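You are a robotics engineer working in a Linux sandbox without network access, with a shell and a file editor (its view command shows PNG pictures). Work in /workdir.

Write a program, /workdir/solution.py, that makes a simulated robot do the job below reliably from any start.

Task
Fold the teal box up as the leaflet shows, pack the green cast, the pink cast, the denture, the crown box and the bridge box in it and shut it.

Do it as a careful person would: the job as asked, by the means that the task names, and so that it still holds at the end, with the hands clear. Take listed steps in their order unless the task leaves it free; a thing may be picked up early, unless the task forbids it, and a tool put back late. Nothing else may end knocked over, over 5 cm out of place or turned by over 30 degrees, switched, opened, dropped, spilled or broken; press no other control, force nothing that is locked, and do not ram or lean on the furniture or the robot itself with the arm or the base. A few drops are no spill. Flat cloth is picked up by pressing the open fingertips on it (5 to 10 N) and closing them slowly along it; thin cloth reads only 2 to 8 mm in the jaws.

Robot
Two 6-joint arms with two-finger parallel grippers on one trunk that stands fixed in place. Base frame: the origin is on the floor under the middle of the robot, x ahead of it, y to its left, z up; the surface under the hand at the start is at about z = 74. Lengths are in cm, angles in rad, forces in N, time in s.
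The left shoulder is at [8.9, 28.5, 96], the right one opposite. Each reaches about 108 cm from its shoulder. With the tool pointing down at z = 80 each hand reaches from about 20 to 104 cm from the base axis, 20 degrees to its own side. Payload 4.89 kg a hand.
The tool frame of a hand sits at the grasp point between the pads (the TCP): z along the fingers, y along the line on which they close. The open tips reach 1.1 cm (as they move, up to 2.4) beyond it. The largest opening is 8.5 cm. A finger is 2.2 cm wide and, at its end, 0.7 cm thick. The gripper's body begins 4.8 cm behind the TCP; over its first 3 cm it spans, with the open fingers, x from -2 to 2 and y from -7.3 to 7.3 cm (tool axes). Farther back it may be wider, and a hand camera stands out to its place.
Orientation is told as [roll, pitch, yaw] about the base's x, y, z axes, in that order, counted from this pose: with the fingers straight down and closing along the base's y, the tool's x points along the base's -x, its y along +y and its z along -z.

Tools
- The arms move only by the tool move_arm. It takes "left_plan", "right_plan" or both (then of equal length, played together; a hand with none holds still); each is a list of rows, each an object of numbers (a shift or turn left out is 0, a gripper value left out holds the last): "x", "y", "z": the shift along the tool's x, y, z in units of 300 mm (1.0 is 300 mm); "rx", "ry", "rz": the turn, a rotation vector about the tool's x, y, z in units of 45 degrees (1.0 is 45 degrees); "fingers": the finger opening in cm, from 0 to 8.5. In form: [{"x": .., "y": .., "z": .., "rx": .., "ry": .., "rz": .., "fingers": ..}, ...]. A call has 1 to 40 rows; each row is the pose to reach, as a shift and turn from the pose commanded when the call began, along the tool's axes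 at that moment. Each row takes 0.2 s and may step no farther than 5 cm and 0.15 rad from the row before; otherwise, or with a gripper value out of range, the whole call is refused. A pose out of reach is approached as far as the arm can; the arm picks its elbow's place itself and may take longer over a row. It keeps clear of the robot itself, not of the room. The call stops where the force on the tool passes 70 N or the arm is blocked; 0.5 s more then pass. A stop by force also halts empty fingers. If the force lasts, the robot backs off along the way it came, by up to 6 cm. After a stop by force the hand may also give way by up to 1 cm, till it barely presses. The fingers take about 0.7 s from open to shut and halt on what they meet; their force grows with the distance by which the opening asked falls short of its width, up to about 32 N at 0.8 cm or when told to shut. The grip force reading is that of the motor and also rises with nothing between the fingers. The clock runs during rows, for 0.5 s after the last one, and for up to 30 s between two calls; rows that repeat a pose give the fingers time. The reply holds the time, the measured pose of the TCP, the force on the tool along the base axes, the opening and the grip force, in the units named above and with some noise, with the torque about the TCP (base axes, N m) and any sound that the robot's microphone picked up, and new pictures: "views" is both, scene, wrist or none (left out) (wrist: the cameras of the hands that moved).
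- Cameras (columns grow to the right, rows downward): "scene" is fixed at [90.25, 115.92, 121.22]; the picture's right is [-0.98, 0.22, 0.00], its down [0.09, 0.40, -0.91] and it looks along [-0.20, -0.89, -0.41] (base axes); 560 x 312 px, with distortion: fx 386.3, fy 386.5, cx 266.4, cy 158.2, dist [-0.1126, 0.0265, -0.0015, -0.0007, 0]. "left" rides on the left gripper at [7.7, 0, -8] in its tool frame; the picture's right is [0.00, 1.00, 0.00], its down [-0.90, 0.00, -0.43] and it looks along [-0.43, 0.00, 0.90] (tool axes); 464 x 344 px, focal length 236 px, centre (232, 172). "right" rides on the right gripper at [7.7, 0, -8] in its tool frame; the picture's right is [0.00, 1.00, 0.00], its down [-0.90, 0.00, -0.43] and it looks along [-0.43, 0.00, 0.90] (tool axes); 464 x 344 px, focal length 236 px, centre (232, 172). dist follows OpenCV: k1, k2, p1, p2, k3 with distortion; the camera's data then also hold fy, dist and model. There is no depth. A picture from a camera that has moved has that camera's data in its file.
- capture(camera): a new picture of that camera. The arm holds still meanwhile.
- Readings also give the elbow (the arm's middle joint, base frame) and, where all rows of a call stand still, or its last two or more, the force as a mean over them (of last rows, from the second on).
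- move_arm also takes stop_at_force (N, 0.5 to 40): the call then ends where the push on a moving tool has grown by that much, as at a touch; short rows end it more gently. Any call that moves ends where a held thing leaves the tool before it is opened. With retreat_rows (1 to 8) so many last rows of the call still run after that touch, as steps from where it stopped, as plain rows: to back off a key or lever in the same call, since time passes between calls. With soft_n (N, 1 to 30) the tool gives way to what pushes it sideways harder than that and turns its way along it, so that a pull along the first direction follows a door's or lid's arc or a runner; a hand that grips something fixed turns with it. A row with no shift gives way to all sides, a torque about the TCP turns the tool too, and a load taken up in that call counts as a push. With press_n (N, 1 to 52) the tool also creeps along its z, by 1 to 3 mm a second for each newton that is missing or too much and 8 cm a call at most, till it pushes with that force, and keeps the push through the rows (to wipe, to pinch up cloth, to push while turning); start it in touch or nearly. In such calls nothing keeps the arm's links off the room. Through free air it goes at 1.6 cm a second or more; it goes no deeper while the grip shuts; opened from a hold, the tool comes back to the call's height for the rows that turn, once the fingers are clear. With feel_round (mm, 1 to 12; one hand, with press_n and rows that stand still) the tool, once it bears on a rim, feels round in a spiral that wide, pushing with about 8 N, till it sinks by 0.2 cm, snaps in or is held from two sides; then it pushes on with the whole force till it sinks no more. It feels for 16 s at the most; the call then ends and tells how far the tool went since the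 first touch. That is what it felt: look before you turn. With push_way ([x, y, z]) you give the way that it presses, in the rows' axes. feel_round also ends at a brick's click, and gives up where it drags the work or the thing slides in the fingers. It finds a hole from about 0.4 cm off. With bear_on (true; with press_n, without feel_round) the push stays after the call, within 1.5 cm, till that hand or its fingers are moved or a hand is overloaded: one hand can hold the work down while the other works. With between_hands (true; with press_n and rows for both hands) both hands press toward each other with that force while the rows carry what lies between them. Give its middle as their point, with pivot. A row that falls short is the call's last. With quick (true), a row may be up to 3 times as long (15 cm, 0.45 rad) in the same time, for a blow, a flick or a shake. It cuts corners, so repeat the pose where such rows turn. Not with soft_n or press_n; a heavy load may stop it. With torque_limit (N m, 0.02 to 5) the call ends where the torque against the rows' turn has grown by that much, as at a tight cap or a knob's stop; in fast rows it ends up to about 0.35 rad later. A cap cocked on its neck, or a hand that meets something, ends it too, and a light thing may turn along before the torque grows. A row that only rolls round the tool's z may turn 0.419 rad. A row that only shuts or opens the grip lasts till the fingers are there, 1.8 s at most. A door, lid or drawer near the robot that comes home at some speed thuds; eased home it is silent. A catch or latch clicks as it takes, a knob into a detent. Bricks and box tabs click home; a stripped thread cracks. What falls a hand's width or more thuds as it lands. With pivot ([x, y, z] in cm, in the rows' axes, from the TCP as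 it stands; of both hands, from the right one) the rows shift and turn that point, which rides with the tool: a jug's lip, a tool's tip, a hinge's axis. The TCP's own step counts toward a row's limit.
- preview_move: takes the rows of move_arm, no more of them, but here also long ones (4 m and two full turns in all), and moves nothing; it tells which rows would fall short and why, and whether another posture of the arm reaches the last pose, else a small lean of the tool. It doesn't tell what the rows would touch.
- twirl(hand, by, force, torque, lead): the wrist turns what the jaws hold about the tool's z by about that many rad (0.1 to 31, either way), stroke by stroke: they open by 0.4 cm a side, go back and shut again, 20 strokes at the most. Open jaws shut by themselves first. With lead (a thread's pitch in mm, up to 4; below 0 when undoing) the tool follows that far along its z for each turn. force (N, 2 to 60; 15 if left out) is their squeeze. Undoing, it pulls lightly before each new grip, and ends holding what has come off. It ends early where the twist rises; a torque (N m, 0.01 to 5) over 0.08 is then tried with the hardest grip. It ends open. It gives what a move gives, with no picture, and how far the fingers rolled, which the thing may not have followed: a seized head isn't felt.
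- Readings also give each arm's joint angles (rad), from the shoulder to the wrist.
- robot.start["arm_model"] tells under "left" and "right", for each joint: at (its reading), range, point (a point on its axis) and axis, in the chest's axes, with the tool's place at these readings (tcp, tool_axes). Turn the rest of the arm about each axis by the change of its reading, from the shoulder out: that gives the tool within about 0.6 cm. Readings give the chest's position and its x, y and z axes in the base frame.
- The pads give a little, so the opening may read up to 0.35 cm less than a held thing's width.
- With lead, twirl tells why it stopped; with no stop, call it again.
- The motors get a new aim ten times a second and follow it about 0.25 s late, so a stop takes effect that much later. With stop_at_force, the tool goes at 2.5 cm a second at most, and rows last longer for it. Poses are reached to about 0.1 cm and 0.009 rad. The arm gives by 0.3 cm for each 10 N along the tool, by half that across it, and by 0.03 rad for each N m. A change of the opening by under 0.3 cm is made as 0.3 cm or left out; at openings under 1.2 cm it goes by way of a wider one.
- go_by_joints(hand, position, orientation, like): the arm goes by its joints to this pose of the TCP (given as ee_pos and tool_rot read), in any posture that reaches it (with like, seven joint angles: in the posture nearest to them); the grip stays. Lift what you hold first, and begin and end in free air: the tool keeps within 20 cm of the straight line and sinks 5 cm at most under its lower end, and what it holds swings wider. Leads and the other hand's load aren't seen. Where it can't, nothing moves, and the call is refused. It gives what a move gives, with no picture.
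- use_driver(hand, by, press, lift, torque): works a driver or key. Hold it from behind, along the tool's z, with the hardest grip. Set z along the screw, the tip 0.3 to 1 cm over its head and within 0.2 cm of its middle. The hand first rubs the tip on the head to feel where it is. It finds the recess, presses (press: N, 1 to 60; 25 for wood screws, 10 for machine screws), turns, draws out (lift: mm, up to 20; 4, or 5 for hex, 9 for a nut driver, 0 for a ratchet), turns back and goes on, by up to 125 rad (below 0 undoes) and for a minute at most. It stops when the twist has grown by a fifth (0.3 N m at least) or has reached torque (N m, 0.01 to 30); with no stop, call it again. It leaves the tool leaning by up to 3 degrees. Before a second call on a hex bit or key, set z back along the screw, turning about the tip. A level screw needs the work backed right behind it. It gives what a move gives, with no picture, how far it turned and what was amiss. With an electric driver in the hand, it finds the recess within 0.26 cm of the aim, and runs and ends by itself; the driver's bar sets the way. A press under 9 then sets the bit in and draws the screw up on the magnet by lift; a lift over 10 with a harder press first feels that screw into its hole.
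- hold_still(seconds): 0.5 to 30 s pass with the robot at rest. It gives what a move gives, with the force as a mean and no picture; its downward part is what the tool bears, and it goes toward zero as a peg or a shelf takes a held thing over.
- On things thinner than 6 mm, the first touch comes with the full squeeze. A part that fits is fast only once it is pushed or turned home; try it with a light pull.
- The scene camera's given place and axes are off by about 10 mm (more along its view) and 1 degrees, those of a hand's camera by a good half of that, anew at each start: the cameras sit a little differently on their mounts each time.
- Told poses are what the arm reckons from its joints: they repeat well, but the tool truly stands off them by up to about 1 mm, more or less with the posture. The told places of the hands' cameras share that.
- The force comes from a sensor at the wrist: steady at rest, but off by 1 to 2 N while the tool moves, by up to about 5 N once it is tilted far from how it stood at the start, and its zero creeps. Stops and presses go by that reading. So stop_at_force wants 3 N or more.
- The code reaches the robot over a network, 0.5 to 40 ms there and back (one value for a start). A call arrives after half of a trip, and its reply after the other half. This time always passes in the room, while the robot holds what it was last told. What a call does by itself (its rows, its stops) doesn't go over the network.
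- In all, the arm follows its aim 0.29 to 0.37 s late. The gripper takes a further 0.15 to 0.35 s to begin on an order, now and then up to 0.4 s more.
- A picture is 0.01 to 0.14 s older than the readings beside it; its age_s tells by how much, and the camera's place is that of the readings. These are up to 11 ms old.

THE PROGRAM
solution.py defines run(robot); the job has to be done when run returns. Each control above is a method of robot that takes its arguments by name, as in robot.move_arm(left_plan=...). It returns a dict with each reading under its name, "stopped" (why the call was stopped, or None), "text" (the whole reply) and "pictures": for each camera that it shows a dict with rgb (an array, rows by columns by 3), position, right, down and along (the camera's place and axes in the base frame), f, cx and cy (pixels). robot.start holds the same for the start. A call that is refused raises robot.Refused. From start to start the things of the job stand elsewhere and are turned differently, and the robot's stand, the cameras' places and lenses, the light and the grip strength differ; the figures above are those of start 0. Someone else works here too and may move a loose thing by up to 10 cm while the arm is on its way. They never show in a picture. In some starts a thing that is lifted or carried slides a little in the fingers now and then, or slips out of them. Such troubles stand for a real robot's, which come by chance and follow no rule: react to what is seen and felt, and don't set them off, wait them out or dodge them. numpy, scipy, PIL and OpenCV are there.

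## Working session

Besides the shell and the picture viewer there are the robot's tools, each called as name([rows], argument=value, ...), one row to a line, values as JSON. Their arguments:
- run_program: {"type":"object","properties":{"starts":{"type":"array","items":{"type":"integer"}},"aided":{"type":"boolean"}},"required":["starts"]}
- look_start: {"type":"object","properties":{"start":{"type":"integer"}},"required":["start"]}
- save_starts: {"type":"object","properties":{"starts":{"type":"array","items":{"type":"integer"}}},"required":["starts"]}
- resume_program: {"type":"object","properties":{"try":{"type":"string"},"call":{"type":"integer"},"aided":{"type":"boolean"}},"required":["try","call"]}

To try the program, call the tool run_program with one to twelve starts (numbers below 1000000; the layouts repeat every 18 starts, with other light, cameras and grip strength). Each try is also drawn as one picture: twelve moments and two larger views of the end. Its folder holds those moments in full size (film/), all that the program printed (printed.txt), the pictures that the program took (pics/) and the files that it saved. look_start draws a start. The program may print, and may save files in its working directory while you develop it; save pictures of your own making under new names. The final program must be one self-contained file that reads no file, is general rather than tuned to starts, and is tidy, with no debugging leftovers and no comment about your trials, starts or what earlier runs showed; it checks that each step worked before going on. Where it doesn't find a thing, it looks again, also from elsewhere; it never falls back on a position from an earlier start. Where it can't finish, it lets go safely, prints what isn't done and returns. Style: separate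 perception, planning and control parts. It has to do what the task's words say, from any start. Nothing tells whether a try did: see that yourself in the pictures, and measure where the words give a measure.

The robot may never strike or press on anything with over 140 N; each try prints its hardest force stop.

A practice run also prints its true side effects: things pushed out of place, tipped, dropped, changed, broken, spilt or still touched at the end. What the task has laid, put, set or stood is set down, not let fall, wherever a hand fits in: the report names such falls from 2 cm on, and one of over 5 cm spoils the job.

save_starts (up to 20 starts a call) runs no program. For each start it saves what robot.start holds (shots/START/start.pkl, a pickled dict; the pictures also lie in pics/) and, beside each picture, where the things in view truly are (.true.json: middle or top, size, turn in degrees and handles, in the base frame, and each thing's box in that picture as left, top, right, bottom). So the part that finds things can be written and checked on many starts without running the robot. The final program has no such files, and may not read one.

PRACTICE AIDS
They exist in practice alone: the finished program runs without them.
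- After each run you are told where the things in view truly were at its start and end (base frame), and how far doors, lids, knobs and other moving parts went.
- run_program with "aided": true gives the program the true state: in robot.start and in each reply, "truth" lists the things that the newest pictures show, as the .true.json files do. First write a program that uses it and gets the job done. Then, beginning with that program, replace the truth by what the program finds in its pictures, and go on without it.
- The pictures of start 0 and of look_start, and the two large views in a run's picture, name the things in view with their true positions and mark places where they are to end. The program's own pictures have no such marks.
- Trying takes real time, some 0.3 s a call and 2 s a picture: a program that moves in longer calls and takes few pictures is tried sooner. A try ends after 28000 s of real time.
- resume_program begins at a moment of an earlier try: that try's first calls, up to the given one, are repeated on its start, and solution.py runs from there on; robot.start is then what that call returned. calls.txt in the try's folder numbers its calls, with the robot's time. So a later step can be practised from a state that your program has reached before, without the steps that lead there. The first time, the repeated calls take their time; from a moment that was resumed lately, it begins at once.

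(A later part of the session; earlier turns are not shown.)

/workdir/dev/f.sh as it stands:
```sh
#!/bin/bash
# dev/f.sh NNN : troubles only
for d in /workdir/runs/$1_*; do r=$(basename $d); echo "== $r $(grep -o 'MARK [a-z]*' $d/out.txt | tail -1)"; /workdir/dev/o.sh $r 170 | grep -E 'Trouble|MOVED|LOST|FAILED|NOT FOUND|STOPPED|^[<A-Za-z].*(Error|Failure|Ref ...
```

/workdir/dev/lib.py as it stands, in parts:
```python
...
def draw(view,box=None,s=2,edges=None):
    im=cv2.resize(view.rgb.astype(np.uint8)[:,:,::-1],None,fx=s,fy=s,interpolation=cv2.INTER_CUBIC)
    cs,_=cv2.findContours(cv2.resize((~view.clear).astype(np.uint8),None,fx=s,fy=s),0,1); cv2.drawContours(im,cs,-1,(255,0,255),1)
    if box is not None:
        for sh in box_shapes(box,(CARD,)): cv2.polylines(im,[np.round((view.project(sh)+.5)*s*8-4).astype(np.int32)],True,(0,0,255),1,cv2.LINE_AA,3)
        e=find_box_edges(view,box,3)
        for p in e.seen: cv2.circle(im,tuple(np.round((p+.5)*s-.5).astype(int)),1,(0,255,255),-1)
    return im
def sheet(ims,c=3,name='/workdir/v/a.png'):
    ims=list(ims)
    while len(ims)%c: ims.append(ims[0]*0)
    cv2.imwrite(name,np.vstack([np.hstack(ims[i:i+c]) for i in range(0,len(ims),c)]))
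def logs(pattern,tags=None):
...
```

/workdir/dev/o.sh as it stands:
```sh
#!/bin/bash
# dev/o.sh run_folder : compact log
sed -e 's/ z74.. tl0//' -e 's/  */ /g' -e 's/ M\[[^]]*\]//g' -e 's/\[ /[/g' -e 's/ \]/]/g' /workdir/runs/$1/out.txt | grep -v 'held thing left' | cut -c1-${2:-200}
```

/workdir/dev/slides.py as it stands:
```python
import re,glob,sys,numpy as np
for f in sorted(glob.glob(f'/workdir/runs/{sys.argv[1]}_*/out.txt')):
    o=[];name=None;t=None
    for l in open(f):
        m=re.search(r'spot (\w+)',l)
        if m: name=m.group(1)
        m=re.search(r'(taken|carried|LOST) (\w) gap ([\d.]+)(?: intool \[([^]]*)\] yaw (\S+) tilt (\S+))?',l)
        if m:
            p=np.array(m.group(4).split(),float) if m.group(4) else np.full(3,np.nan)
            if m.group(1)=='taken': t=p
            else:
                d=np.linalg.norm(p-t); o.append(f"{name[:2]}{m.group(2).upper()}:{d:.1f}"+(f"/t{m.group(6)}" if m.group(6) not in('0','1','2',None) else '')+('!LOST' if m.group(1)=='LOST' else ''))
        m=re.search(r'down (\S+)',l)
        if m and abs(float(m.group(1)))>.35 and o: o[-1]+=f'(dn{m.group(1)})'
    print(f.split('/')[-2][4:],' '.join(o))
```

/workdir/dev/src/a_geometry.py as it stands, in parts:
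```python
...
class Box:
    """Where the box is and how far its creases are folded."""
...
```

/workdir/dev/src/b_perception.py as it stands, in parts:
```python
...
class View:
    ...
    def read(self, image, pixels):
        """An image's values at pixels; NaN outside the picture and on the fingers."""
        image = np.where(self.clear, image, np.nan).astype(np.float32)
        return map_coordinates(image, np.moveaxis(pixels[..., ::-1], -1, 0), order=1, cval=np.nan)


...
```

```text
truly, at the end (base frame, cm): teal box middle [73.7, 22.9, 74.1], turned -52.0 degrees; green cast middle [109.3, 46.8, 75.3], turned 143.0 degrees; teal box inside top [73.8, 23.0, 74.3], turned -52.0 degrees; pink cast middle [103.7, 59.0, 75.3], turned 59.0 degrees; denture middle [81.2, -5.6, 75.0], turned 127.0 degrees; crown box middle [60.1, -1.5, 75.1], turned 179.0 degrees; bridge box middle [85.0, -21.1, 75.1], turned 37.0 degrees
truly, parts that move: teal box right front ear turns from 90 (shut) to 0 (open) degrees: -0 at the start, -0 to -0 on the way, -0 at the end; teal box left side turns from 90 (shut) to 0 (open) degrees: 0 at the start, 0 to 0 on the way, 0 at the end; teal box inner wall turns from 90 (shut) to 0 (open) degrees: -0 at the start, -0 to -0 on the way, -0 at the end; teal box left back ear turns from 90 (shut) to 0 (open) degrees: 0 at the start, 0 to 0 on the way, 0 at the end; teal box wall top turns from 90 (shut) to 0 (open) degrees: -0 at the start, -0 to -0 on the way, -0 at the end; teal box left front ear turns from 90 (shut) to 0 (open) degrees: -0 at the start, -0 to -0 on the way, -0 at the end; teal box front wall turns from 90 (shut) to 0 (open) degrees: -0 at the start, -0 to -0 on the way, -0 at the end; teal box left lid wing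 turns from 90 (shut) to 0 (open) degrees: 0 at the start, 0 to 0 on the way, 0 at the end

start 108: the program ran to its end; ended at 831 s after 383 calls; force stops 0; side effects: none; picture: runs/054_start108/film.png
truly, at the start (base frame, cm): teal box middle [70.1, 18.4, 74.1], turned -26.0 degrees; green cast middle [87.8, 61.0, 75.3], turned 139.0 degrees; teal box inside top [70.2, 18.5, 74.3], turned -26.0 degrees; pink cast middle [102.7, 57.6, 75.3], turned 34.0 degrees; denture middle [52.0, -7.0, 75.0], turned -132.0 degrees; crown box middle [71.9, -9.0, 75.1], turned -21.0 degrees; bridge box middle [44.0, 12.1, 75.1], turned -93.0 degrees; teal box left back ear middle [63.7, 33.5, 74.1], turned to 0.0 degrees (shut 90.0, open 0.0); teal box left lid wing middle [69.5, 42.8, 74.1], turned to 0.0 degrees (shut 90.0, open 0.0); teal box left side middle [59.0, 23.9, 74.1], turned to 0.0 degrees (shut 90.0, open 0.0); teal box inner wall middle [62.5, 3.1, 74.1], turned to -0.0 degrees (shut 90.0, open 0.0); teal box wall top middle [63.9, 5.8, 74.1], turned to -0.0 degrees (shut 90.0, open 0.0); teal box front wall middle [65.2, 8.6, 74.1], turned to -0.0 degrees (shut 90.0, open 0.0); teal box back wall middle [74.9, 28.2, 74.1], turned to -0.0 degrees (shut 90.0, open 0.0); teal box left front ear middle [54.2, 14.2, 74.1], turned to -0.0 degrees (shut 90.0, open 0.0); teal box lid middle [79.5, 37.5, 74.1], turned to 0.0 degrees (shut 90.0, open 0.0)
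truly, at the end (base frame, cm): teal box left lid wing middle [48.2, 14.0, 77.8], turned to 88.1 degrees (shut 90.0, open 0.0); teal box right lid wing middle [56.6, -2.5, 77.8], turned to 88.2 degrees (shut 90.0, open 0.0); teal box left side middle [47.8, 14.2, 76.9], turned to 90.0 degrees (shut 90.0, open 0.0); teal box right side middle [56.5, -3.0, 76.9], turned to 90.1 degrees (shut 90.0, open 0.0); teal box lid middle [52.8, 5.9, 79.9], turned to 90.7 degrees (shut 90.0, open 0.0); teal box wall top middle [45.1, 2.0, 79.7], turned to 90.1 degrees (shut 90.0, open 0.0); teal box back wall middle [59.5, 9.3, 76.9], turned to 87.6 degrees (shut 90.0, open 0.0); teal box lid flap middle [45.9, 2.4, 77.8], turned to 88.8 degrees (shut 90.0, open 0.0); teal box inner wall middle [45.5, 2.2, 76.9], turned to 89.2 degrees (shut 90.0, open 0.0); teal box front wall middle [44.8, 1.9, 76.9], turned to 89.5 degrees (shut 90.0, open 0.0)
truly, parts that move: teal box left back ear turns from 90 (shut) to 0 (open) degrees: 0 at the start, -68.2 to 147.2 on the way, 89.5 at the end; teal box left lid wing turns from 90 (shut) to 0 (open) degrees: 0 at the start, 0 to 119.5 on the way, 88.1 at the end; teal box left side turns from 90 (shut) to 0 (open) degrees: 0 at the start, 0 to 157.8 on the way, 90 at the end; teal box inner wall turns from 90 (shut) to 0 (open) degrees: -0 at the start, -0 to 108.8 on the way, 89.2 at the end; teal box wall top turns from 90 (shut) to 0 (open) degrees: -0 at the start, -0 to 98.5 on the way, 90.1 at the end; teal box front wall turns from 90 (shut) to 0 (open) degrees: -0 at the start, -0 to 90.9 on the way, 89.5 at the end; teal box back wall turns from 90 (shut) to 0 (open) degrees: -0 at the start, -0 to 90.4 on the way, 87.6 at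 the end; teal box left front ear turns from 90 (shut) to 0 (open) degrees: -0 at the start, -68.2 to 142.6 on the way, 89.6 at the end

start 109: the program ran to its end; ended at 498 s after 196 calls; force stops 0; side effects: none; picture: runs/054_start109/film.png
truly, at the start (base frame, cm): teal box middle [72.0, 23.9, 74.1], turned -28.0 degrees; green cast middle [103.0, 62.4, 75.3], turned -176.0 degrees; teal box inside top [72.1, 24.1, 74.3], turned -28.0 degrees; pink cast middle [109.1, 45.5, 75.3], turned 178.0 degrees; denture middle [68.3, -14.8, 75.0], turned -166.0 degrees; crown box middle [48.9, 8.2, 75.1], turned 45.0 degrees; bridge box middle [58.4, 2.1, 75.1], turned 114.0 degrees; teal box left back ear middle [66.1, 39.2, 74.1], turned to 0.0 degrees (shut 90.0, open 0.0); teal box left side middle [61.0, 29.7, 74.1], turned to 0.0 degrees (shut 90.0, open 0.0); teal box left lid wing middle [72.2, 48.4, 74.1], turned to 0.0 degrees (shut 90.0, open 0.0); teal box inner wall middle [64.0, 8.9, 74.1], turned to -0.0 degrees (shut 90.0, open 0.0); teal box back wall middle [77.1, 33.6, 74.1], turned to -0.0 degrees (shut 90.0, open 0.0); teal box left front ear middle [56.0, 20.2, 74.1], turned to -0.0 degrees (shut 90.0, open 0.0); teal box wall top middle [65.5, 11.5, 74.1], turned to -0.0 degrees (shut 90.0, open 0.0); teal box lid middle [82.0, 42.8, 74.1], turned to -0.0 degrees (shut 90.0, open 0.0); teal box front wall middle [66.9, 14.3, 74.1], turned to -0.0 degrees (shut 90.0, open 0.0)
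truly, at the end (base frame, cm): teal box middle [54.1, -0.9, 74.2], turned -54.0 degrees; green cast middle [58.8, -27.3, 75.3], turned 53.0 degrees; teal box inside top [54.2, -0.8, 74.3], turned -54.0 degrees; pink cast middle [66.9, -20.7, 75.3], turned -85.0 degrees; denture middle [76.9, -29.1, 75.0], turned 123.0 degrees; crown box middle [68.9, -37.0, 75.1], turned -54.0 degrees; bridge box middle [84.9, -21.2, 75.1], turned -144.0 degrees; teal box right side middle [61.4, -10.9, 74.2], turned to 0.1 degrees (shut 90.0, open 0.0); teal box right front ear middle [52.7, -17.2, 74.2], turned to 0.0 degrees (shut 90.0, open 0.0); teal box right back ear middle [70.1, -4.6, 74.2], turned to 0.1 degrees (shut 90.0, open 0.0); teal box front wall middle [45.2, -7.3, 74.2], turned to 0.0 degrees (shut 90.0, open 0.0); teal box right lid wing middle [78.2, 2.7, 74.2], turned to 0.1 degrees (shut 90.0, open 0.0); teal box back wall middle [62.9, 5.5, 74.2], turned to -0.0 degrees (shut 90.0, open 0.0); teal box wall top middle [42.7, -9.1, 74.2], turned to 0.0 degrees (shut 90.0, open 0.0); teal box inner wall middle [40.3, -10.9, 74.2], turned to 0.0 degrees (shut 90.0, open 0.0); teal box lid middle [71.3, 11.7, 74.1], turned to 0.0 degrees (shut 90.0, open 0.0)
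truly, parts that move: teal box left back ear turns from 90 (shut) to 0 (open) degrees: 0 at the start, 0 to 0.1 on the way, 0 at the end; teal box left side turns from 90 (shut) to 0 (open) degrees: 0 at the start, 0 to 0 on the way, 0 at the end; teal box left lid wing turns from 90 (shut) to 0 (open) degrees: 0 at the start, 0 to 0.1 on the way, 0.1 at the end; teal box inner wall turns from 90 (shut) to 0 (open) degrees: -0 at the start, -0 to -0 on the way, 0 at the end; teal box back wall turns from 90 (shut) to 0 (open) degrees: -0 at the start, -0 to -0 on the way, -0 at the end; teal box left front ear turns from 90 (shut) to 0 (open) degrees: -0 at the start, -0 to -0 on the way, 0 at the end; teal box wall top turns from 90 (shut) to 0 (open) degrees: -0 at the start, -0 to -0 on the way, 0 at the end; teal box lid turns from 90 (shut) to 0 (open) degrees: -0 at the start, -0 to -0 on the way, 0 at the end

start 110: the program ran to its end; ended at 926 s after 442 calls; force stops 0; side effects: none; picture: runs/054_start110/film.png
truly, at the start (base frame, cm): teal box middle [81.5, 36.2, 74.1], turned 167.0 degrees; green cast middle [107.4, 47.9, 75.3], turned 115.0 degrees; teal box inside top [81.4, 36.0, 74.3], turned 167.0 degrees; pink cast middle [101.0, 66.1, 75.3], turned -6.0 degrees; denture middle [59.1, 0.6, 75.0], turned 17.0 degrees; crown box middle [80.6, -10.5, 75.1], turned 133.0 degrees; bridge box middle [43.9, 4.3, 75.1], turned 37.0 degrees; teal box right front ear middle [71.8, 49.5, 74.1], turned to -0.0 degrees (shut 90.0, open 0.0); teal box right side middle [69.4, 39.0, 74.1], turned to 0.0 degrees (shut 90.0, open 0.0); teal box lid flap middle [74.4, 5.7, 74.1], turned to 0.0 degrees (shut 90.0, open 0.0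); teal box right lid wing middle [65.5, 17.6, 74.1], turned to 0.0 degrees (shut 90.0, open 0.0); teal box right back ear middle [66.9, 28.5, 74.1], turned to 0.0 degrees (shut 90.0, open 0.0); teal box lid middle [76.6, 15.4, 74.1], turned to 0.0 degrees (shut 90.0, open 0.0); teal box front wall middle [83.9, 46.8, 74.1], turned to -0.0 degrees (shut 90.0, open 0.0); teal box wall top middle [84.6, 49.8, 74.1], turned to -0.0 degrees (shut 90.0, open 0.0); teal box inner wall middle [85.3, 52.8, 74.1], turned to -0.0 degrees (shut 90.0, open 0.0)
truly, at the end (base frame, cm): teal box left lid wing middle [48.1, 11.4, 77.8], turned to 88.1 degrees (shut 90.0, open 0.0); teal box right lid wing middle [58.0, -4.2, 77.8], turned to 88.2 degrees (shut 90.0, open 0.0); teal box left side middle [47.6, 11.6, 76.9], turned to 90.0 degrees (shut 90.0, open 0.0); teal box right side middle [58.0, -4.7, 76.9], turned to 90.2 degrees (shut 90.0, open 0.0); teal box lid middle [53.4, 3.9, 79.9], turned to 90.7 degrees (shut 90.0, open 0.0); teal box wall top middle [46.2, -0.8, 79.7], turned to 90.1 degrees (shut 90.0, open 0.0); teal box back wall middle [59.8, 7.9, 76.9], turned to 87.6 degrees (shut 90.0, open 0.0); teal box lid flap middle [46.9, -0.3, 77.8], turned to 88.8 degrees (shut 90.0, open 0.0); teal box inner wall middle [46.5, -0.6, 76.9], turned to 89.2 degrees (shut 90.0, open 0.0); teal box front wall middle [45.9, -0.9, 76.9], turned to 89.5 degrees (shut 90.0, open 0.0)
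truly, parts that move: teal box right front ear turns from 90 (shut) to 0 (open) degrees: -0 at the start, -68.1 to 145.3 on the way, 89.6 at the end; teal box right side turns from 90 (shut) to 0 (open) degrees: 0 at the start, 0 to 157.7 on the way, 90.2 at the end; teal box lid flap turns from 90 (shut) to 0 (open) degrees: 0 at the start, -4.5 to 105.7 on the way, 88.8 at the end; teal box right lid wing turns from 90 (shut) to 0 (open) degrees: 0 at the start, -2 to 108.9 on the way, 88.2 at the end; teal box right back ear turns from 90 (shut) to 0 (open) degrees: 0 at the start, -68 to 148.7 on the way, 89.5 at the end; teal box lid turns from 90 (shut) to 0 (open) degrees: 0 at the start, 0 to 90.7 on the way, 90.7 at the end; teal box front wall turns from 90 (shut) to 0 (open) degrees: -0 at the start, -0 to 90.7 on the way, 89.5 at the end; teal box wall top turns from 90 (shut) to 0 (open) degrees: -0 at the start, -0 to 98.5 on the way, 90.1 at the end

start 112: the program ran to its end; ended at 896 s after 413 calls; force stops 0; side effects: none; picture: runs/054_start112/film.png
truly, at the start (base frame, cm): teal box middle [72.3, 25.7, 74.1], turned -42.0 degrees; green cast middle [95.4, 56.3, 75.3], turned -20.0 degrees; teal box inside top [72.4, 25.9, 74.3], turned -42.0 degrees; pink cast middle [105.8, 49.0, 75.3], turned 177.0 degrees; denture middle [65.8, -3.2, 75.0], turned -110.0 degrees; crown box middle [50.4, 3.0, 75.1], turned -1.0 degrees; bridge box middle [47.6, 11.2, 75.1], turned -110.0 degrees; teal box right front ear middle [74.3, 9.4, 74.1], turned to -0.0 degrees (shut 90.0, open 0.0); teal box inner wall middle [60.8, 13.1, 74.1], turned to -0.0 degrees (shut 90.0, open 0.0); teal box wall top middle [62.9, 15.3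, 74.1], turned to -0.0 degrees (shut 90.0, open 0.0); teal box left side middle [63.1, 34.1, 74.1], turned to -0.0 degrees (shut 90.0, open 0.0); teal box left front ear middle [55.9, 26.1, 74.1], turned to -0.0 degrees (shut 90.0, open 0.0); teal box front wall middle [65.0, 17.6, 74.1], turned to -0.0 degrees (shut 90.0, open 0.0); teal box left back ear middle [70.3, 42.0, 74.1], turned to 0.0 degrees (shut 90.0, open 0.0); leaflet middle [98.6, -7.0, 87.3], turned -141.0 degrees; teal box right side middle [81.5, 17.4, 74.1], turned to 0.0 degrees (shut 90.0, open 0.0)
truly, at the end (base frame, cm): teal box left lid wing middle [48.4, 7.3, 77.7], turned to 88.2 degrees (shut 90.0, open 0.0); teal box right lid wing middle [58.6, -8.2, 77.7], turned to 88.2 degrees (shut 90.0, open 0.0); teal box left side middle [48.0, 7.4, 76.9], turned to 90.0 degrees (shut 90.0, open 0.0); teal box right side middle [58.6, -8.7, 76.9], turned to 90.1 degrees (shut 90.0, open 0.0); teal box lid middle [53.9, -0.2, 79.8], turned to 91.0 degrees (shut 90.0, open 0.0); teal box wall top middle [46.7, -4.9, 79.6], turned to 91.4 degrees (shut 90.0, open 0.0); teal box back wall middle [60.2, 3.9, 76.9], turned to 87.6 degrees (shut 90.0, open 0.0); teal box lid flap middle [47.4, -4.5, 77.7], turned to 88.6 degrees (shut 90.0, open 0.0); teal box inner wall middle [47.0, -4.7, 76.9], turned to 87.8 degrees (shut 90.0, open 0.0); teal box front wall middle [46.4, -5.1, 76.9], turned to 89.5 degrees (shut 90.0, open 0.0); leaflet middle [99.0, -6.8, 87.3], turned -141.0 degrees
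truly, parts that move: teal box right front ear turns from 90 (shut) to 0 (open) degrees: -0 at the start, -68.4 to 144.1 on the way, 89.6 at the end; teal box inner wall turns from 90 (shut) to 0 (open) degrees: -0 at the start, -0 to 108.8 on the way, 87.8 at the end; teal box wall top turns from 90 (shut) to 0 (open) degrees: -0 at the start, -0 to 98.4 on the way, 91.4 at the end; teal box left side turns from 90 (shut) to 0 (open) degrees: -0 at the start, -0 to 156.9 on the way, 90 at the end; teal box left front ear turns from 90 (shut) to 0 (open) degrees: -0 at the start, -65.3 to 145.4 on the way, 89.6 at the end; teal box front wall turns from 90 (shut) to 0 (open) degrees: -0 at the start, -0 to 90.8 on the way, 89.5 at the end; teal box left back ear turns from 90 (shut) to 0 (open) degrees: 0 at the start, -65.3 to 149.7 on the way, 89.5 at the end; teal box right side turns from 90 (shut) to 0 (open) degrees: 0 at the start, 0 to 157.8 on the way, 90.1 at the end

start 113: the program ran to its end; ended at 962 s after 436 calls; force stops 0; side effects: none; picture: runs/054_start113/film.png
truly, at the start (base frame, cm): teal box middle [75.3, 18.6, 74.1], turned -29.0 degrees; green cast middle [103.9, 54.7, 75.3], turned -34.0 degrees; teal box inside top [75.4, 18.7, 74.3], turned -29.0 degrees; pink cast middle [107.3, 44.4, 75.3], turned -143.0 degrees; denture middle [69.1, -11.9, 75.0], turned -35.0 degrees; crown box middle [52.7, 10.1, 75.1], turned -156.0 degrees; bridge box middle [50.0, -2.8, 75.1], turned -149.0 degrees; teal box inner wall middle [66.9, 3.7, 74.1], turned to -0.0 degrees (shut 90.0, open 0.0); teal box wall top middle [68.4, 6.4, 74.1], turned to -0.0 degrees (shut 90.0, open 0.0); teal box left lid wing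 middle [76.1, 43.0, 74.1], turned to 0.0 degrees (shut 90.0, open 0.0); teal box left back ear middle [69.8, 34.0, 74.1], turned to 0.0 degrees (shut 90.0, open 0.0); teal box front wall middle [69.9, 9.0, 74.1], turned to -0.0 degrees (shut 90.0, open 0.0); teal box right front ear middle [80.8, 3.1, 74.1], turned to -0.0 degrees (shut 90.0, open 0.0); teal box left side middle [64.5, 24.7, 74.1], turned to 0.0 degrees (shut 90.0, open 0.0); teal box left front ear middle [59.2, 15.3, 74.1], turned to -0.0 degrees (shut 90.0, open 0.0); teal box lid middle [85.8, 37.1, 74.1], turned to 0.0 degrees (shut 90.0, open 0.0)
truly, at the end (base frame, cm): teal box left lid wing middle [50.0, 8.2, 77.7], turned to 88.2 degrees (shut 90.0, open 0.0); teal box right lid wing middle [60.1, -7.3, 77.7], turned to 88.2 degrees (shut 90.0, open 0.0); teal box left side middle [49.5, 8.4, 76.9], turned to 90.0 degrees (shut 90.0, open 0.0); teal box right side middle [60.1, -7.8, 76.9], turned to 90.2 degrees (shut 90.0, open 0.0); teal box lid middle [55.4, 0.7, 79.8], turned to 91.0 degrees (shut 90.0, open 0.0); teal box wall top middle [48.2, -4.0, 79.7], turned to 90.2 degrees (shut 90.0, open 0.0); teal box back wall middle [61.7, 4.8, 76.9], turned to 87.6 degrees (shut 90.0, open 0.0); teal box lid flap middle [48.9, -3.5, 77.7], turned to 88.5 degrees (shut 90.0, open 0.0); teal box inner wall middle [48.5, -3.8, 76.9], turned to 89.0 degrees (shut 90.0, open 0.0); teal box front wall middle [47.9, -4.2, 76.9], turned to 89.5 degrees (shut 90.0, open 0.0)
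truly, parts that move: teal box inner wall turns from 90 (shut) to 0 (open) degrees: -0 at the start, -0 to 108.7 on the way, 89 at the end; teal box wall top turns from 90 (shut) to 0 (open) degrees: -0 at the start, -0 to 98.5 on the way, 90.2 at the end; teal box left lid wing turns from 90 (shut) to 0 (open) degrees: 0 at the start, 0 to 118.9 on the way, 88.2 at the end; teal box left back ear turns from 90 (shut) to 0 (open) degrees: 0 at the start, -58.6 to 146.5 on the way, 89.5 at the end; teal box front wall turns from 90 (shut) to 0 (open) degrees: -0 at the start, -0 to 90.8 on the way, 89.5 at the end; teal box right front ear turns from 90 (shut) to 0 (open) degrees: -0 at the start, -68.1 to 145 on the way, 89.6 at the end; teal box left side turns from 90 (shut) to 0 (open) degrees: 0 at the start, 0 to 154.9 on the way, 90 at the end; teal box left front ear turns from 90 (shut) to 0 (open) degrees: -0 at the start, -58.7 to 141.9 on the way, 89.6 at the end

start 116: the program ran to its end; ended at 986 s after 431 calls; force stops 0; side effects: none; picture: runs/054_start116/film.png
truly, at the start (base frame, cm): teal box middle [74.7, 27.1, 74.1], turned -48.0 degrees; green cast middle [98.0, 60.3, 75.3], turned -131.0 degrees; teal box inside top [74.9, 27.2, 74.3], turned -48.0 degrees; pink cast middle [112.3, 45.9, 75.3], turned 90.0 degrees; denture middle [54.0, -12.4, 75.0], turned -65.0 degrees; crown box middle [51.7, 16.1, 75.1], turned 149.0 degrees; bridge box middle [54.8, 0.1, 75.1], turned 150.0 degrees; teal box right front ear middle [75.2, 10.7, 74.1], turned to -0.0 degrees (shut 90.0, open 0.0); teal box left front ear middle [58.4, 29.0, 74.1], turned to -0.0 degrees (shut 90.0, open 0.0); teal box left side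 middle [66.3, 36.3, 74.1], turned to -0.0 degrees (shut 90.0, open 0.0); teal box inner wall middle [62.2, 15.6, 74.1], turned to -0.0 degrees (shut 90.0, open 0.0); teal box wall top middle [64.4, 17.7, 74.1], turned to -0.0 degrees (shut 90.0, open 0.0); teal box left back ear middle [74.3, 43.5, 74.1], turned to 0.0 degrees (shut 90.0, open 0.0); teal box front wall middle [66.7, 19.7, 74.1], turned to -0.0 degrees (shut 90.0, open 0.0); teal box right side middle [83.1, 18.0, 74.1], turned to 0.0 degrees (shut 90.0, open 0.0); teal box left lid wing middle [83.1, 50.1, 74.1], turned to 0.0 degrees (shut 90.0, open 0.0)
truly, at the end (base frame, cm): teal box left lid wing middle [51.1, 7.4, 77.7], turned to 88.1 degrees (shut 90.0, open 0.0); teal box right lid wing middle [61.4, -8.0, 77.7], turned to 88.2 degrees (shut 90.0, open 0.0); teal box left side middle [50.6, 7.5, 76.9], turned to 90.0 degrees (shut 90.0, open 0.0); teal box right side middle [61.3, -8.5, 76.9], turned to 90.0 degrees (shut 90.0, open 0.0); teal box lid middle [56.5, -0.1, 79.8], turned to 91.2 degrees (shut 90.0, open 0.0); teal box wall top middle [49.4, -4.9, 79.6], turned to 90.9 degrees (shut 90.0, open 0.0); teal box back wall middle [62.8, 4.1, 76.9], turned to 87.6 degrees (shut 90.0, open 0.0); teal box lid flap middle [50.1, -4.4, 77.7], turned to 88.4 degrees (shut 90.0, open 0.0); teal box inner wall middle [49.7, -4.6, 76.9], turned to 88.4 degrees (shut 90.0, open 0.0); teal box front wall middle [49.1, -5.0, 76.9], turned to 89.5 degrees (shut 90.0, open 0.0)
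truly, parts that move: teal box right front ear turns from 90 (shut) to 0 (open) degrees: -0 at the start, -63.9 to 143.6 on the way, 89.6 at the end; teal box left front ear turns from 90 (shut) to 0 (open) degrees: -0 at the start, -63.3 to 144.6 on the way, 89.6 at the end; teal box left side turns from 90 (shut) to 0 (open) degrees: -0 at the start, -0 to 156.3 on the way, 90 at the end; teal box inner wall turns from 90 (shut) to 0 (open) degrees: -0 at the start, -0 to 108.5 on the way, 88.4 at the end; teal box wall top turns from 90 (shut) to 0 (open) degrees: -0 at the start, -0 to 98.4 on the way, 90.9 at the end; teal box left back ear turns from 90 (shut) to 0 (open) degrees: 0 at the start, -63.3 to 148.2 on the way, 89.5 at the end; teal box front wall turns from 90 (shut) to 0 (open) degrees: -0 at the start, -0 to 90.8 on the way, 89.5 at the end; teal box right side turns from 90 (shut) to 0 (open) degrees: 0 at the start, 0 to 156.5 on the way, 90 at the end

start 117: the program ran to its end; ended at 712 s after 328 calls; force stops 0; side effects: none; picture: runs/054_start117/film.png
truly, at the start (base frame, cm): teal box middle [70.4, 24.1, 74.1], turned -35.0 degrees; green cast middle [97.1, 59.7, 75.3], turned -35.0 degrees; teal box inside top [70.5, 24.2, 74.3], turned -35.0 degrees; pink cast middle [112.1, 47.7, 75.3], turned 89.0 degrees; denture middle [50.1, 0.2, 75.0], turned -6.0 degrees; crown box middle [41.9, 4.0, 75.1], turned 147.0 degrees; bridge box middle [64.2, -2.4, 75.1], turned -61.0 degrees; teal box inner wall middle [60.6, 10.1, 74.1], turned to -0.0 degrees (shut 90.0, open 0.0); teal box wall top middle [62.4, 12.6, 74.1], turned to -0.0 degrees (shut 90.0, open 0.0); teal box right front ear middle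 [74.4, 8.1, 74.1], turned to -0.0 degrees (shut 90.0, open 0.0); teal box front wall middle [64.2, 15.1, 74.1], turned to -0.0 degrees (shut 90.0, open 0.0); teal box left side middle [60.3, 31.2, 74.1], turned to 0.0 degrees (shut 90.0, open 0.0); teal box left back ear middle [66.5, 40.0, 74.1], turned to 0.0 degrees (shut 90.0, open 0.0); teal box right side middle [80.6, 16.9, 74.1], turned to 0.0 degrees (shut 90.0, open 0.0); teal box left front ear middle [54.1, 22.4, 74.1], turned to -0.0 degrees (shut 90.0, open 0.0); leaflet middle [97.0, -2.1, 87.3], turned -145.0 degrees
truly, at the end (base frame, cm): teal box middle [52.7, 3.8, 74.1], turned -61.0 degrees; green cast middle [54.3, -22.7, 75.3], turned 48.0 degrees; teal box inside top [52.8, 3.9, 74.3], turned -61.0 degrees; pink cast middle [70.9, -15.3, 75.3], turned -91.0 degrees; denture middle [78.2, -29.0, 75.0], turned 118.0 degrees; crown box middle [69.0, -37.0, 75.1], turned 120.0 degrees; bridge box middle [67.0, -26.0, 75.1], turned 31.0 degrees; teal box left lid wing middle [63.4, 21.6, 83.6], turned to 52.5 degrees (shut 90.0, open 0.0); teal box right lid wing middle [73.6, 3.1, 83.5], turned to 48.6 degrees (shut 90.0, open 0.0); teal box left side middle [48.1, 12.3, 76.9], turned to 90.0 degrees (shut 90.0, open 0.0); teal box right side middle [57.3, -4.7, 76.9], turned to 89.6 degrees (shut 90.0, open 0.0); teal box left back ear middle [56.5, 13.5, 76.9], turned to 87.1 degrees (shut 90.0, open 0.0); teal box right back ear middle [63.0, 1.7, 76.9], turned to 85.5 degrees (shut 90.0, open 0.0); teal box wall top middle [45.8, 0.0, 79.6], turned to 92.8 degrees (shut 90.0, open 0.0); teal box lid middle [69.1, 12.8, 82.0], turned to 0.0 degrees (shut 90.0, open 0.0); teal box inner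 wall middle [46.1, 0.2, 76.9], turned to 86.4 degrees (shut 90.0, open 0.0)
truly, parts that move: teal box inner wall turns from 90 (shut) to 0 (open) degrees: -0 at the start, -0 to 108.6 on the way, 86.4 at the end; teal box wall top turns from 90 (shut) to 0 (open) degrees: -0 at the start, -0 to 98.4 on the way, 92.8 at the end; teal box right front ear turns from 90 (shut) to 0 (open) degrees: -0 at the start, -67.7 to 142.9 on the way, 89.6 at the end; teal box front wall turns from 90 (shut) to 0 (open) degrees: -0 at the start, -0 to 90.8 on the way, 89.5 at the end; teal box left side turns from 90 (shut) to 0 (open) degrees: 0 at the start, 0 to 157.7 on the way, 90 at the end; teal box left back ear turns from 90 (shut) to 0 (open) degrees: 0 at the start, -67.8 to 149.7 on the way, 87.1 at the end; teal box right side turns from 90 (shut) to 0 (open) degrees: 0 at the start, 0 to 157.7 on the way, 89.6 at the end; teal box left front ear turns from 90 (shut) to 0 (open) degrees: -0 at the start, -67.8 to 146.2 on the way, 89.6 at the end

start 119: the program ran to its end; ended at 995 s after 460 calls; force stops 0; side effects: none; picture: runs/054_start119/film.png
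truly, at the start (base frame, cm): teal box middle [81.5, 23.2, 74.1], turned 166.0 degrees; green cast middle [103.4, 56.0, 75.3], turned 142.0 degrees; teal box inside top [81.4, 23.1, 74.3], turned 166.0 degrees; pink cast middle [111.1, 39.9, 75.3], turned 161.0 degrees; denture middle [55.7, -3.1, 75.0], turned -20.0 degrees; crown box middle [48.5, 7.5, 75.1], turned -144.0 degrees; bridge box middle [58.4, 11.7, 75.1], turned 37.0 degrees; teal box lid flap middle [73.7, -7.1, 74.1], turned to 0.0 degrees (shut 90.0, open 0.0); teal box right lid wing middle [65.1, 5.1, 74.1], turned to 0.0 degrees (shut 90.0, open 0.0); teal box lid middle [76.1, 2.6, 74.1], turned to 0.0 degrees (shut 90.0, open 0.0); teal box right front ear middle [72.2, 36.7, 74.1], turned to -0.0 degrees (shut 90.0, open 0.0); teal box left lid wing middle [87.0, -0.6, 74.1], turned to 0.0 degrees (shut 90.0, open 0.0); teal box right back ear middle [66.8, 15.9, 74.1], turned to 0.0 degrees (shut 90.0, open 0.0); teal box back wall middle [78.7, 12.6, 74.1], turned to -0.0 degrees (shut 90.0, open 0.0); teal box right side middle [69.5, 26.3, 74.1], turned to 0.0 degrees (shut 90.0, open 0.0); teal box inner wall middle [85.7, 39.7, 74.1], turned to -0.0 degrees (shut 90.0, open 0.0)
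truly, at the end (base frame, cm): teal box left lid wing middle [48.8, 8.2, 77.8], turned to 88.2 degrees (shut 90.0, open 0.0); teal box right lid wing middle [59.9, -6.7, 77.8], turned to 88.2 degrees (shut 90.0, open 0.0); teal box left side middle [48.3, 8.3, 76.9], turned to 90.3 degrees (shut 90.0, open 0.0); teal box right side middle [59.9, -7.2, 76.9], turned to 90.3 degrees (shut 90.0, open 0.0); teal box lid middle [54.7, 1.0, 79.9], turned to 90.4 degrees (shut 90.0, open 0.0); teal box wall top middle [47.8, -4.1, 79.6], turned to 90.8 degrees (shut 90.0, open 0.0); teal box back wall middle [60.7, 5.5, 76.9], turned to 87.5 degrees (shut 90.0, open 0.0); teal box lid flap middle [48.5, -3.6, 77.9], turned to 89.0 degrees (shut 90.0, open 0.0); teal box inner wall middle [48.1, -3.9, 76.9], turned to 88.5 degrees (shut 90.0, open 0.0); teal box front wall middle [47.5, -4.3, 76.9], turned to 89.5 degrees (shut 90.0, open 0.0)
truly, parts that move: teal box lid flap turns from 90 (shut) to 0 (open) degrees: 0 at the start, -0.1 to 108.2 on the way, 89 at the end; teal box right lid wing turns from 90 (shut) to 0 (open) degrees: 0 at the start, -0.7 to 110 on the way, 88.2 at the end; teal box lid turns from 90 (shut) to 0 (open) degrees: 0 at the start, -0.1 to 90.4 on the way, 90.4 at the end; teal box right front ear turns from 90 (shut) to 0 (open) degrees: -0 at the start, -68.1 to 143.2 on the way, 89.6 at the end; teal box left lid wing turns from 90 (shut) to 0 (open) degrees: 0 at the start, 0 to 118.8 on the way, 88.2 at the end; teal box right back ear turns from 90 (shut) to 0 (open) degrees: 0 at the start, -68 to 149.6 on the way, 89.5 at the end; teal box back wall turns from 90 (shut) to 0 (open) degrees: -0 at the start, -0.1 to 90.4 on the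 way, 87.5 at the end; teal box right side turns from 90 (shut) to 0 (open) degrees: 0 at the start, 0 to 157.7 on the way, 90.3 at the end
```

```bash
cd /workdir; dev/f.sh 054 8; python3 dev/slides.py 054
```

```text
== 054_start102 MARK shut
== 054_start104 MARK shut
[112 t=245] LOST l gap 0.00 intool [-4.55 0.62 3.62] yaw -175 tilt 0
== 054_start105 MARK shut
[362 t=780] spot crown box 1v true 52.4,5.6,74.3,126 tilt 0 NOT FOUND
== 054_start107 
[31 t=64] LOST r gap 0.00 intool [1.4 1.62 3.75] yaw -177 tilt 0
[46 t=93] spot crown box 1v true 60.1,-1.5,74.0,179 tilt 0 NOT FOUND
[48 t=95] spot crown box 1v true 60.1,-1.5,74.0,179 tilt 0 NOT FOUND
[50 t=98] spot crown box 1v true 60.1,-1.5,74.0,179 tilt 0 NOT FOUND
[52 t=103] spot crown box 1v true 60.1,-1.5,74.0,179 tilt 0 NOT FOUND
[60 t=113] spot crown box 1v true 60.1,-1.5,74.0,179 tilt 0 NOT FOUND
[62 t=116] spot crown box 1v true 60.1,-1.5,74.0,179 tilt 0 NOT FOUND
[64 t=119] spot crown box 1v true 60.1,-1.5,74.0,179 tilt 0 NOT FOUND
== 054_start108 MARK shut
== 054_start109 
<run_path>.Failure: the pink cast could not be set aside
== 054_start110 MARK shut
 stayed mm 0.20
[372 t=771] TAKE FAILED 8.51 [-0.01 0.02 -0.01]
== 054_start112 MARK shut
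 MOVED 36 crown box [50.4 3. 75.1] [49.8 9.1 75.1] tilt 0 hand 10
 MOVED 37 crown box [49.8 9.1 75.1] [49.6 11.3 75.1] tilt 0 hand 9
[39 t=81] TAKE FAILED 6.63 [0.03 -0.01 -0.04]
== 054_start113 MARK shut
[391 t=855] spot crown box 1v true 53.0,5.8,74.3,123 tilt 0 NOT FOUND
== 054_start116 MARK shut
== 054_start117 MARK wings
<run_path>.Failure: could not fold the lid's flap
== 054_start119 MARK shut
 MOVED 412 bridge box [78.1 -29. 75.1] [74.2 -21.5 75.1] tilt 0 hand 9
[414 t=889] TAKE FAILED 6.24 [-0.02 -0.02 0.01]
start102 brR:0.2 crR:0.0 deR:0.1 piL:0.1 piL:0.1 grL:0.1 grL:0.1 grR:0.1 grR:0.1 piR:0.1 deR:0.0 crR:0.1 brR:0.0
start104 brR:0.1 crR:0.1 deR:0.1 grL:1.0/t6(dn1.20) piL:0.0 piL:4.6!LOST piL:0.2 grR:0.1 piR:0.1 deR:0.1 crR:0.1 brR:0.1(dn1.18) brR:0.1 brR:0.0(dn1.21) brR:0.1 brR:0.1(dn1.12) brR:0.0 brR:0.6(dn0.52)
start105 brR:0.1 crR:0.1 deR:0.1 grL:0.2/t3(dn0.39) grL:0.1 piL:0.1 piL:0.1 piR:0.1 grR:0.1 piR:0.1 deR:0.1 crR:0.0 brR:0.1(dn1.03) brR:0.1 brR:0.0
start107 brR:2.7!LOST brR:0.1
start108 brR:0.1 deR:0.0 crR:0.1 grL:0.1 piL:0.0 piL:0.1 grR:0.1 piR:0.1 deR:0.1 crR:0.0 brR:0.0
start109 crR:0.0 brR:0.2 deR:0.0 grL:0.0 grL:0.1 piL:0.1 piL:0.1
start110 brR:0.1 deR:0.1 crR:0.1 piL:0.1 piL:0.1 grL:0.1 grL:0.1 grR:0.1 piR:0.1 deR:0.1 crR:0.4(dn0.37) brR:0.1
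start112 brR:0.0 crR:0.1 deR:0.1 grL:0.1 grL:0.0 piL:0.1 piL:0.1 piR:0.0 grR:0.1 piR:0.1 deR:0.1 crR:0.1 brR:0.1
start113 crR:0.1 brR:0.1 deR:0.1 grL:0.1 grL:0.1 piL:0.1 piL:0.2 piR:0.1 grR:0.1 piR:0.1 deR:0.0 crR:0.1 brR:0.1
start116 crR:0.1 deR:0.0 brR:0.1 grL:0.0 grL:0.0 piL:0.0 piL:0.1 piR:0.0 grR:0.0 piR:0.1 deR:0.1 crR:0.1 brR:0.1
start117 crR:0.1 deR:0.2 brR:0.2 grL:0.0 grL:0.1 piL:0.0 piL:0.1
start119 crR:0.1 brR:0.1 deR:0.1 grL:0.1 grL:0.1 piL:0.0 piL:0.1 piR:0.1 grR:0.1 piR:0.0 deR:0.1 crR:0.0 brR:0.0
```

```bash
cd /workdir; dev/o.sh 054_start107 170 | head -24; echo; dev/o.sh 054_start109 170 | tail -32 | head -22; echo; dev/o.sh 054_start117 260 | grep -E 'look|mm' | tail -6
```

```text
[23 t=41] calib box 73.7,22.9,-52.0 err -0.07,0.05,-0.1 | true | seen 
 mounts [-0.26 -0.34 -0.66 0.19 -0.2 0.08] [0.25 0.07 0.54 -0.47 -0.65 0.45]
[23 t=41] spot green cast 10v true 109.3,46.8,74.0,143 tilt 0 err 0.28,0.26,1 m0.25
[23 t=41] spot pink cast 10v true 103.7,59.0,74.0,59 tilt 0 err 0.23,0.19,-0 m0.24
[23 t=41] spot denture 10v true 81.2,-5.6,74.0,127 tilt 0 err -21.04,4.36,24 m0.14
[23 t=41] spot crown box 10v true 60.1,-1.5,74.0,179 tilt 0 err 0.05,0.11,-2 m0.16
[23 t=41] spot bridge box 10v true 43.8,5.4,74.0,80 tilt 0 err 0.01,0.10,4 m0.15
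[25 t=49] spot bridge box 1v true 43.8,5.4,74.0,80 tilt 0 err -0.07,-0.04,1 m0.10
[28 t=56] taken r gap 3.81 intool [-0.08 -0.05 2.24] yaw 180 tilt 0
[31 t=64] LOST r gap 0.00 intool [1.4 1.62 3.75] yaw -177 tilt 0
[34 t=68] spot bridge box 1v true 82.9,-20.6,74.0,40 tilt 0 err -0.00,0.09,0 m0.09
[36 t=70] spot bridge box 1v true 82.9,-20.6,74.0,40 tilt 0 err -0.03,0.12,0 m0.10
[39 t=77] taken r gap 3.81 intool [0.06 -0.13 2.26] yaw 179 tilt 0
[40 t=84] carried r gap 3.81 intool [0. -0.08 2.28] yaw 180 tilt 0
[41 t=85] down -0.03
[44 t=89] spot bridge box 1v true 85.0,-21.1,74.0,37 tilt 0 err 0.00,0.09,-1 m0.09
[46 t=93] spot crown box 1v true 60.1,-1.5,74.0,179 tilt 0 NOT FOUND
[48 t=95] spot crown box 1v true 60.1,-1.5,74.0,179 tilt 0 NOT FOUND
[50 t=98] spot crown box 1v true 60.1,-1.5,74.0,179 tilt 0 NOT FOUND
[52 t=103] spot crown box 1v true 60.1,-1.5,74.0,179 tilt 0 NOT FOUND
[58 t=110] spot crown box 3v true 60.1,-1.5,74.0,179 tilt 0 err 0.09,0.06,-2 m0.15
[60 t=113] spot crown box 1v true 60.1,-1.5,74.0,179 tilt 0 NOT FOUND
[62 t=116] spot crown box 1v true 60.1,-1.5,74.0,179 tilt 0 NOT FOUND
[64 t=119] spot crown box 1v true 60.1,-1.5,74.0,179 tilt 0 NOT FOUND

[166 t=397] spot pink cast 1v true 66.9,-20.7,74.0,-85 tilt 0 err -0.10,0.05,-0 m0.09
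[168 t=403] spot pink cast 1v true 66.9,-20.7,74.0,-85 tilt 0 err 0.04,0.13,1 m0.09
[170 t=410] spot pink cast 1v true 66.9,-20.7,74.0,-85 tilt 0 err -0.11,0.02,-0 m0.09
[172 t=417] spot pink cast 1v true 66.9,-20.7,74.0,-85 tilt 0 err 0.05,0.14,1 m0.10
[174 t=424] spot pink cast 1v true 66.9,-20.7,74.0,-85 tilt 0 err -0.12,0.03,-0 m0.09
[176 t=430] spot pink cast 1v true 66.9,-20.7,74.0,-85 tilt 0 err 0.02,0.15,1 m0.09
[178 t=437] spot pink cast 1v true 66.9,-20.7,74.0,-85 tilt 0 err -0.12,0.03,-0 m0.09
[180 t=444] spot pink cast 1v true 66.9,-20.7,74.0,-85 tilt 0 err 0.06,0.16,1 m0.09
[182 t=450] spot pink cast 1v true 66.9,-20.7,74.0,-85 tilt 0 err -0.10,0.02,-0 m0.09
[184 t=457] spot pink cast 1v true 66.9,-20.7,74.0,-85 tilt 0 err 0.04,0.17,1 m0.09
[186 t=464] spot pink cast 1v true 66.9,-20.7,74.0,-85 tilt 0 err -0.10,0.01,-0 m0.08
[188 t=471] spot pink cast 1v true 66.9,-20.7,74.0,-85 tilt 0 err 0.04,0.12,1 m0.09
[190 t=477] spot pink cast 1v true 66.9,-20.7,74.0,-85 tilt 0 err -0.14,0.02,-0 m0.09
[192 t=484] spot pink cast 1v true 66.9,-20.7,74.0,-85 tilt 0 err 0.04,0.17,1 m0.09
[194 t=491] spot pink cast 1v true 66.9,-20.7,74.0,-85 tilt 0 err -0.12,0.04,-0 m0.09
[196 t=498] spot pink cast 1v true 66.9,-20.7,74.0,-85 tilt 0 err 0.04,0.13,1 m0.09
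Traceback (most recent call last):
 File "solution.py", line 2378, in run
 try: main(job,st['tag'] if st else None)
 ~~~~^^^^^^^^^^^^^^^^^^^^^^^^^^^^^^^
 File "solution.py", line 2388, in main
 for n,f in S[names.index(tag)+1 if tag else 0:names.index(CFG.get('last','shut'))+1]: f(); mark(job,n)

[247 t=520] look box 52.3,4.0,-60.7 err -0.10,0.09,-0.0 | true LS=90 RS=90 LFE=90 RFE=90 LBE=-37 RBE=84 FW=90 WT=93 IW=86 | seen RS=91 RBE=89
[260 t=548] look box 52.4,4.0,-60.7 err -0.12,0.08,-0.0 | true LS=90 RS=90 LFE=90 RFE=90 LBE=87 RBE=84 FW=90 WT=93 IW=86 | seen LS=90 LBE=93
[286 t=617] look box 52.4,3.8,-60.7 err -0.10,0.14,-0.2 | true LS=90 RS=90 LFE=90 RFE=90 LBE=87 RBE=85 FW=90 WT=93 IW=86 BW=36 LW=52 RW=49 | seen BW=36 LW=51 RW=49
[300 t=650] look box 52.5,3.8,-60.8 err -0.07,0.12,-0.2 | true LS=90 RS=90 LFE=90 RFE=90 LBE=87 RBE=85 FW=90 WT=93 IW=86 BW=36 LID=4 FLAP=109 LW=52 RW=49 | seen BW=37 FLAP=10
[314 t=679] look box 52.6,3.8,-61.1 err -0.08,0.12,-0.0 | true LS=90 RS=90 LFE=90 RFE=90 LBE=87 RBE=85 FW=90 WT=93 IW=86 BW=37 LID=3 FLAP=110 LW=52 RW=49 | seen BW=37 FLAP=10
[328 t=712] look box 52.7,3.8,-61.5 err -0.11,0.10,-0.0 | true LS=90 RS=90 LFE=90 RFE=90 LBE=87 RBE=86 FW=90 WT=93 IW=86 BW=37 LID=2 FLAP=111 LW=52 RW=49 | seen BW=37 FLAP=28
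```

```bash
cd /workdir; cat > dev/w4.py <<'EOF'
exec(open('/workdir/dev/lib.py').read())
D=[d for d in logs('054_start117',['look'])][-3:]
ims=[]
for d in D[:1]+D[2:]:
    b=Box(**d['box'])
    ims+=[draw(v,b,2) for v in d['V']]
    print([k for k in d['T'] if 'flap' in k])
sheet(ims,2)
EOF
python3 dev/w4.py
```

```text
[]
[]
```

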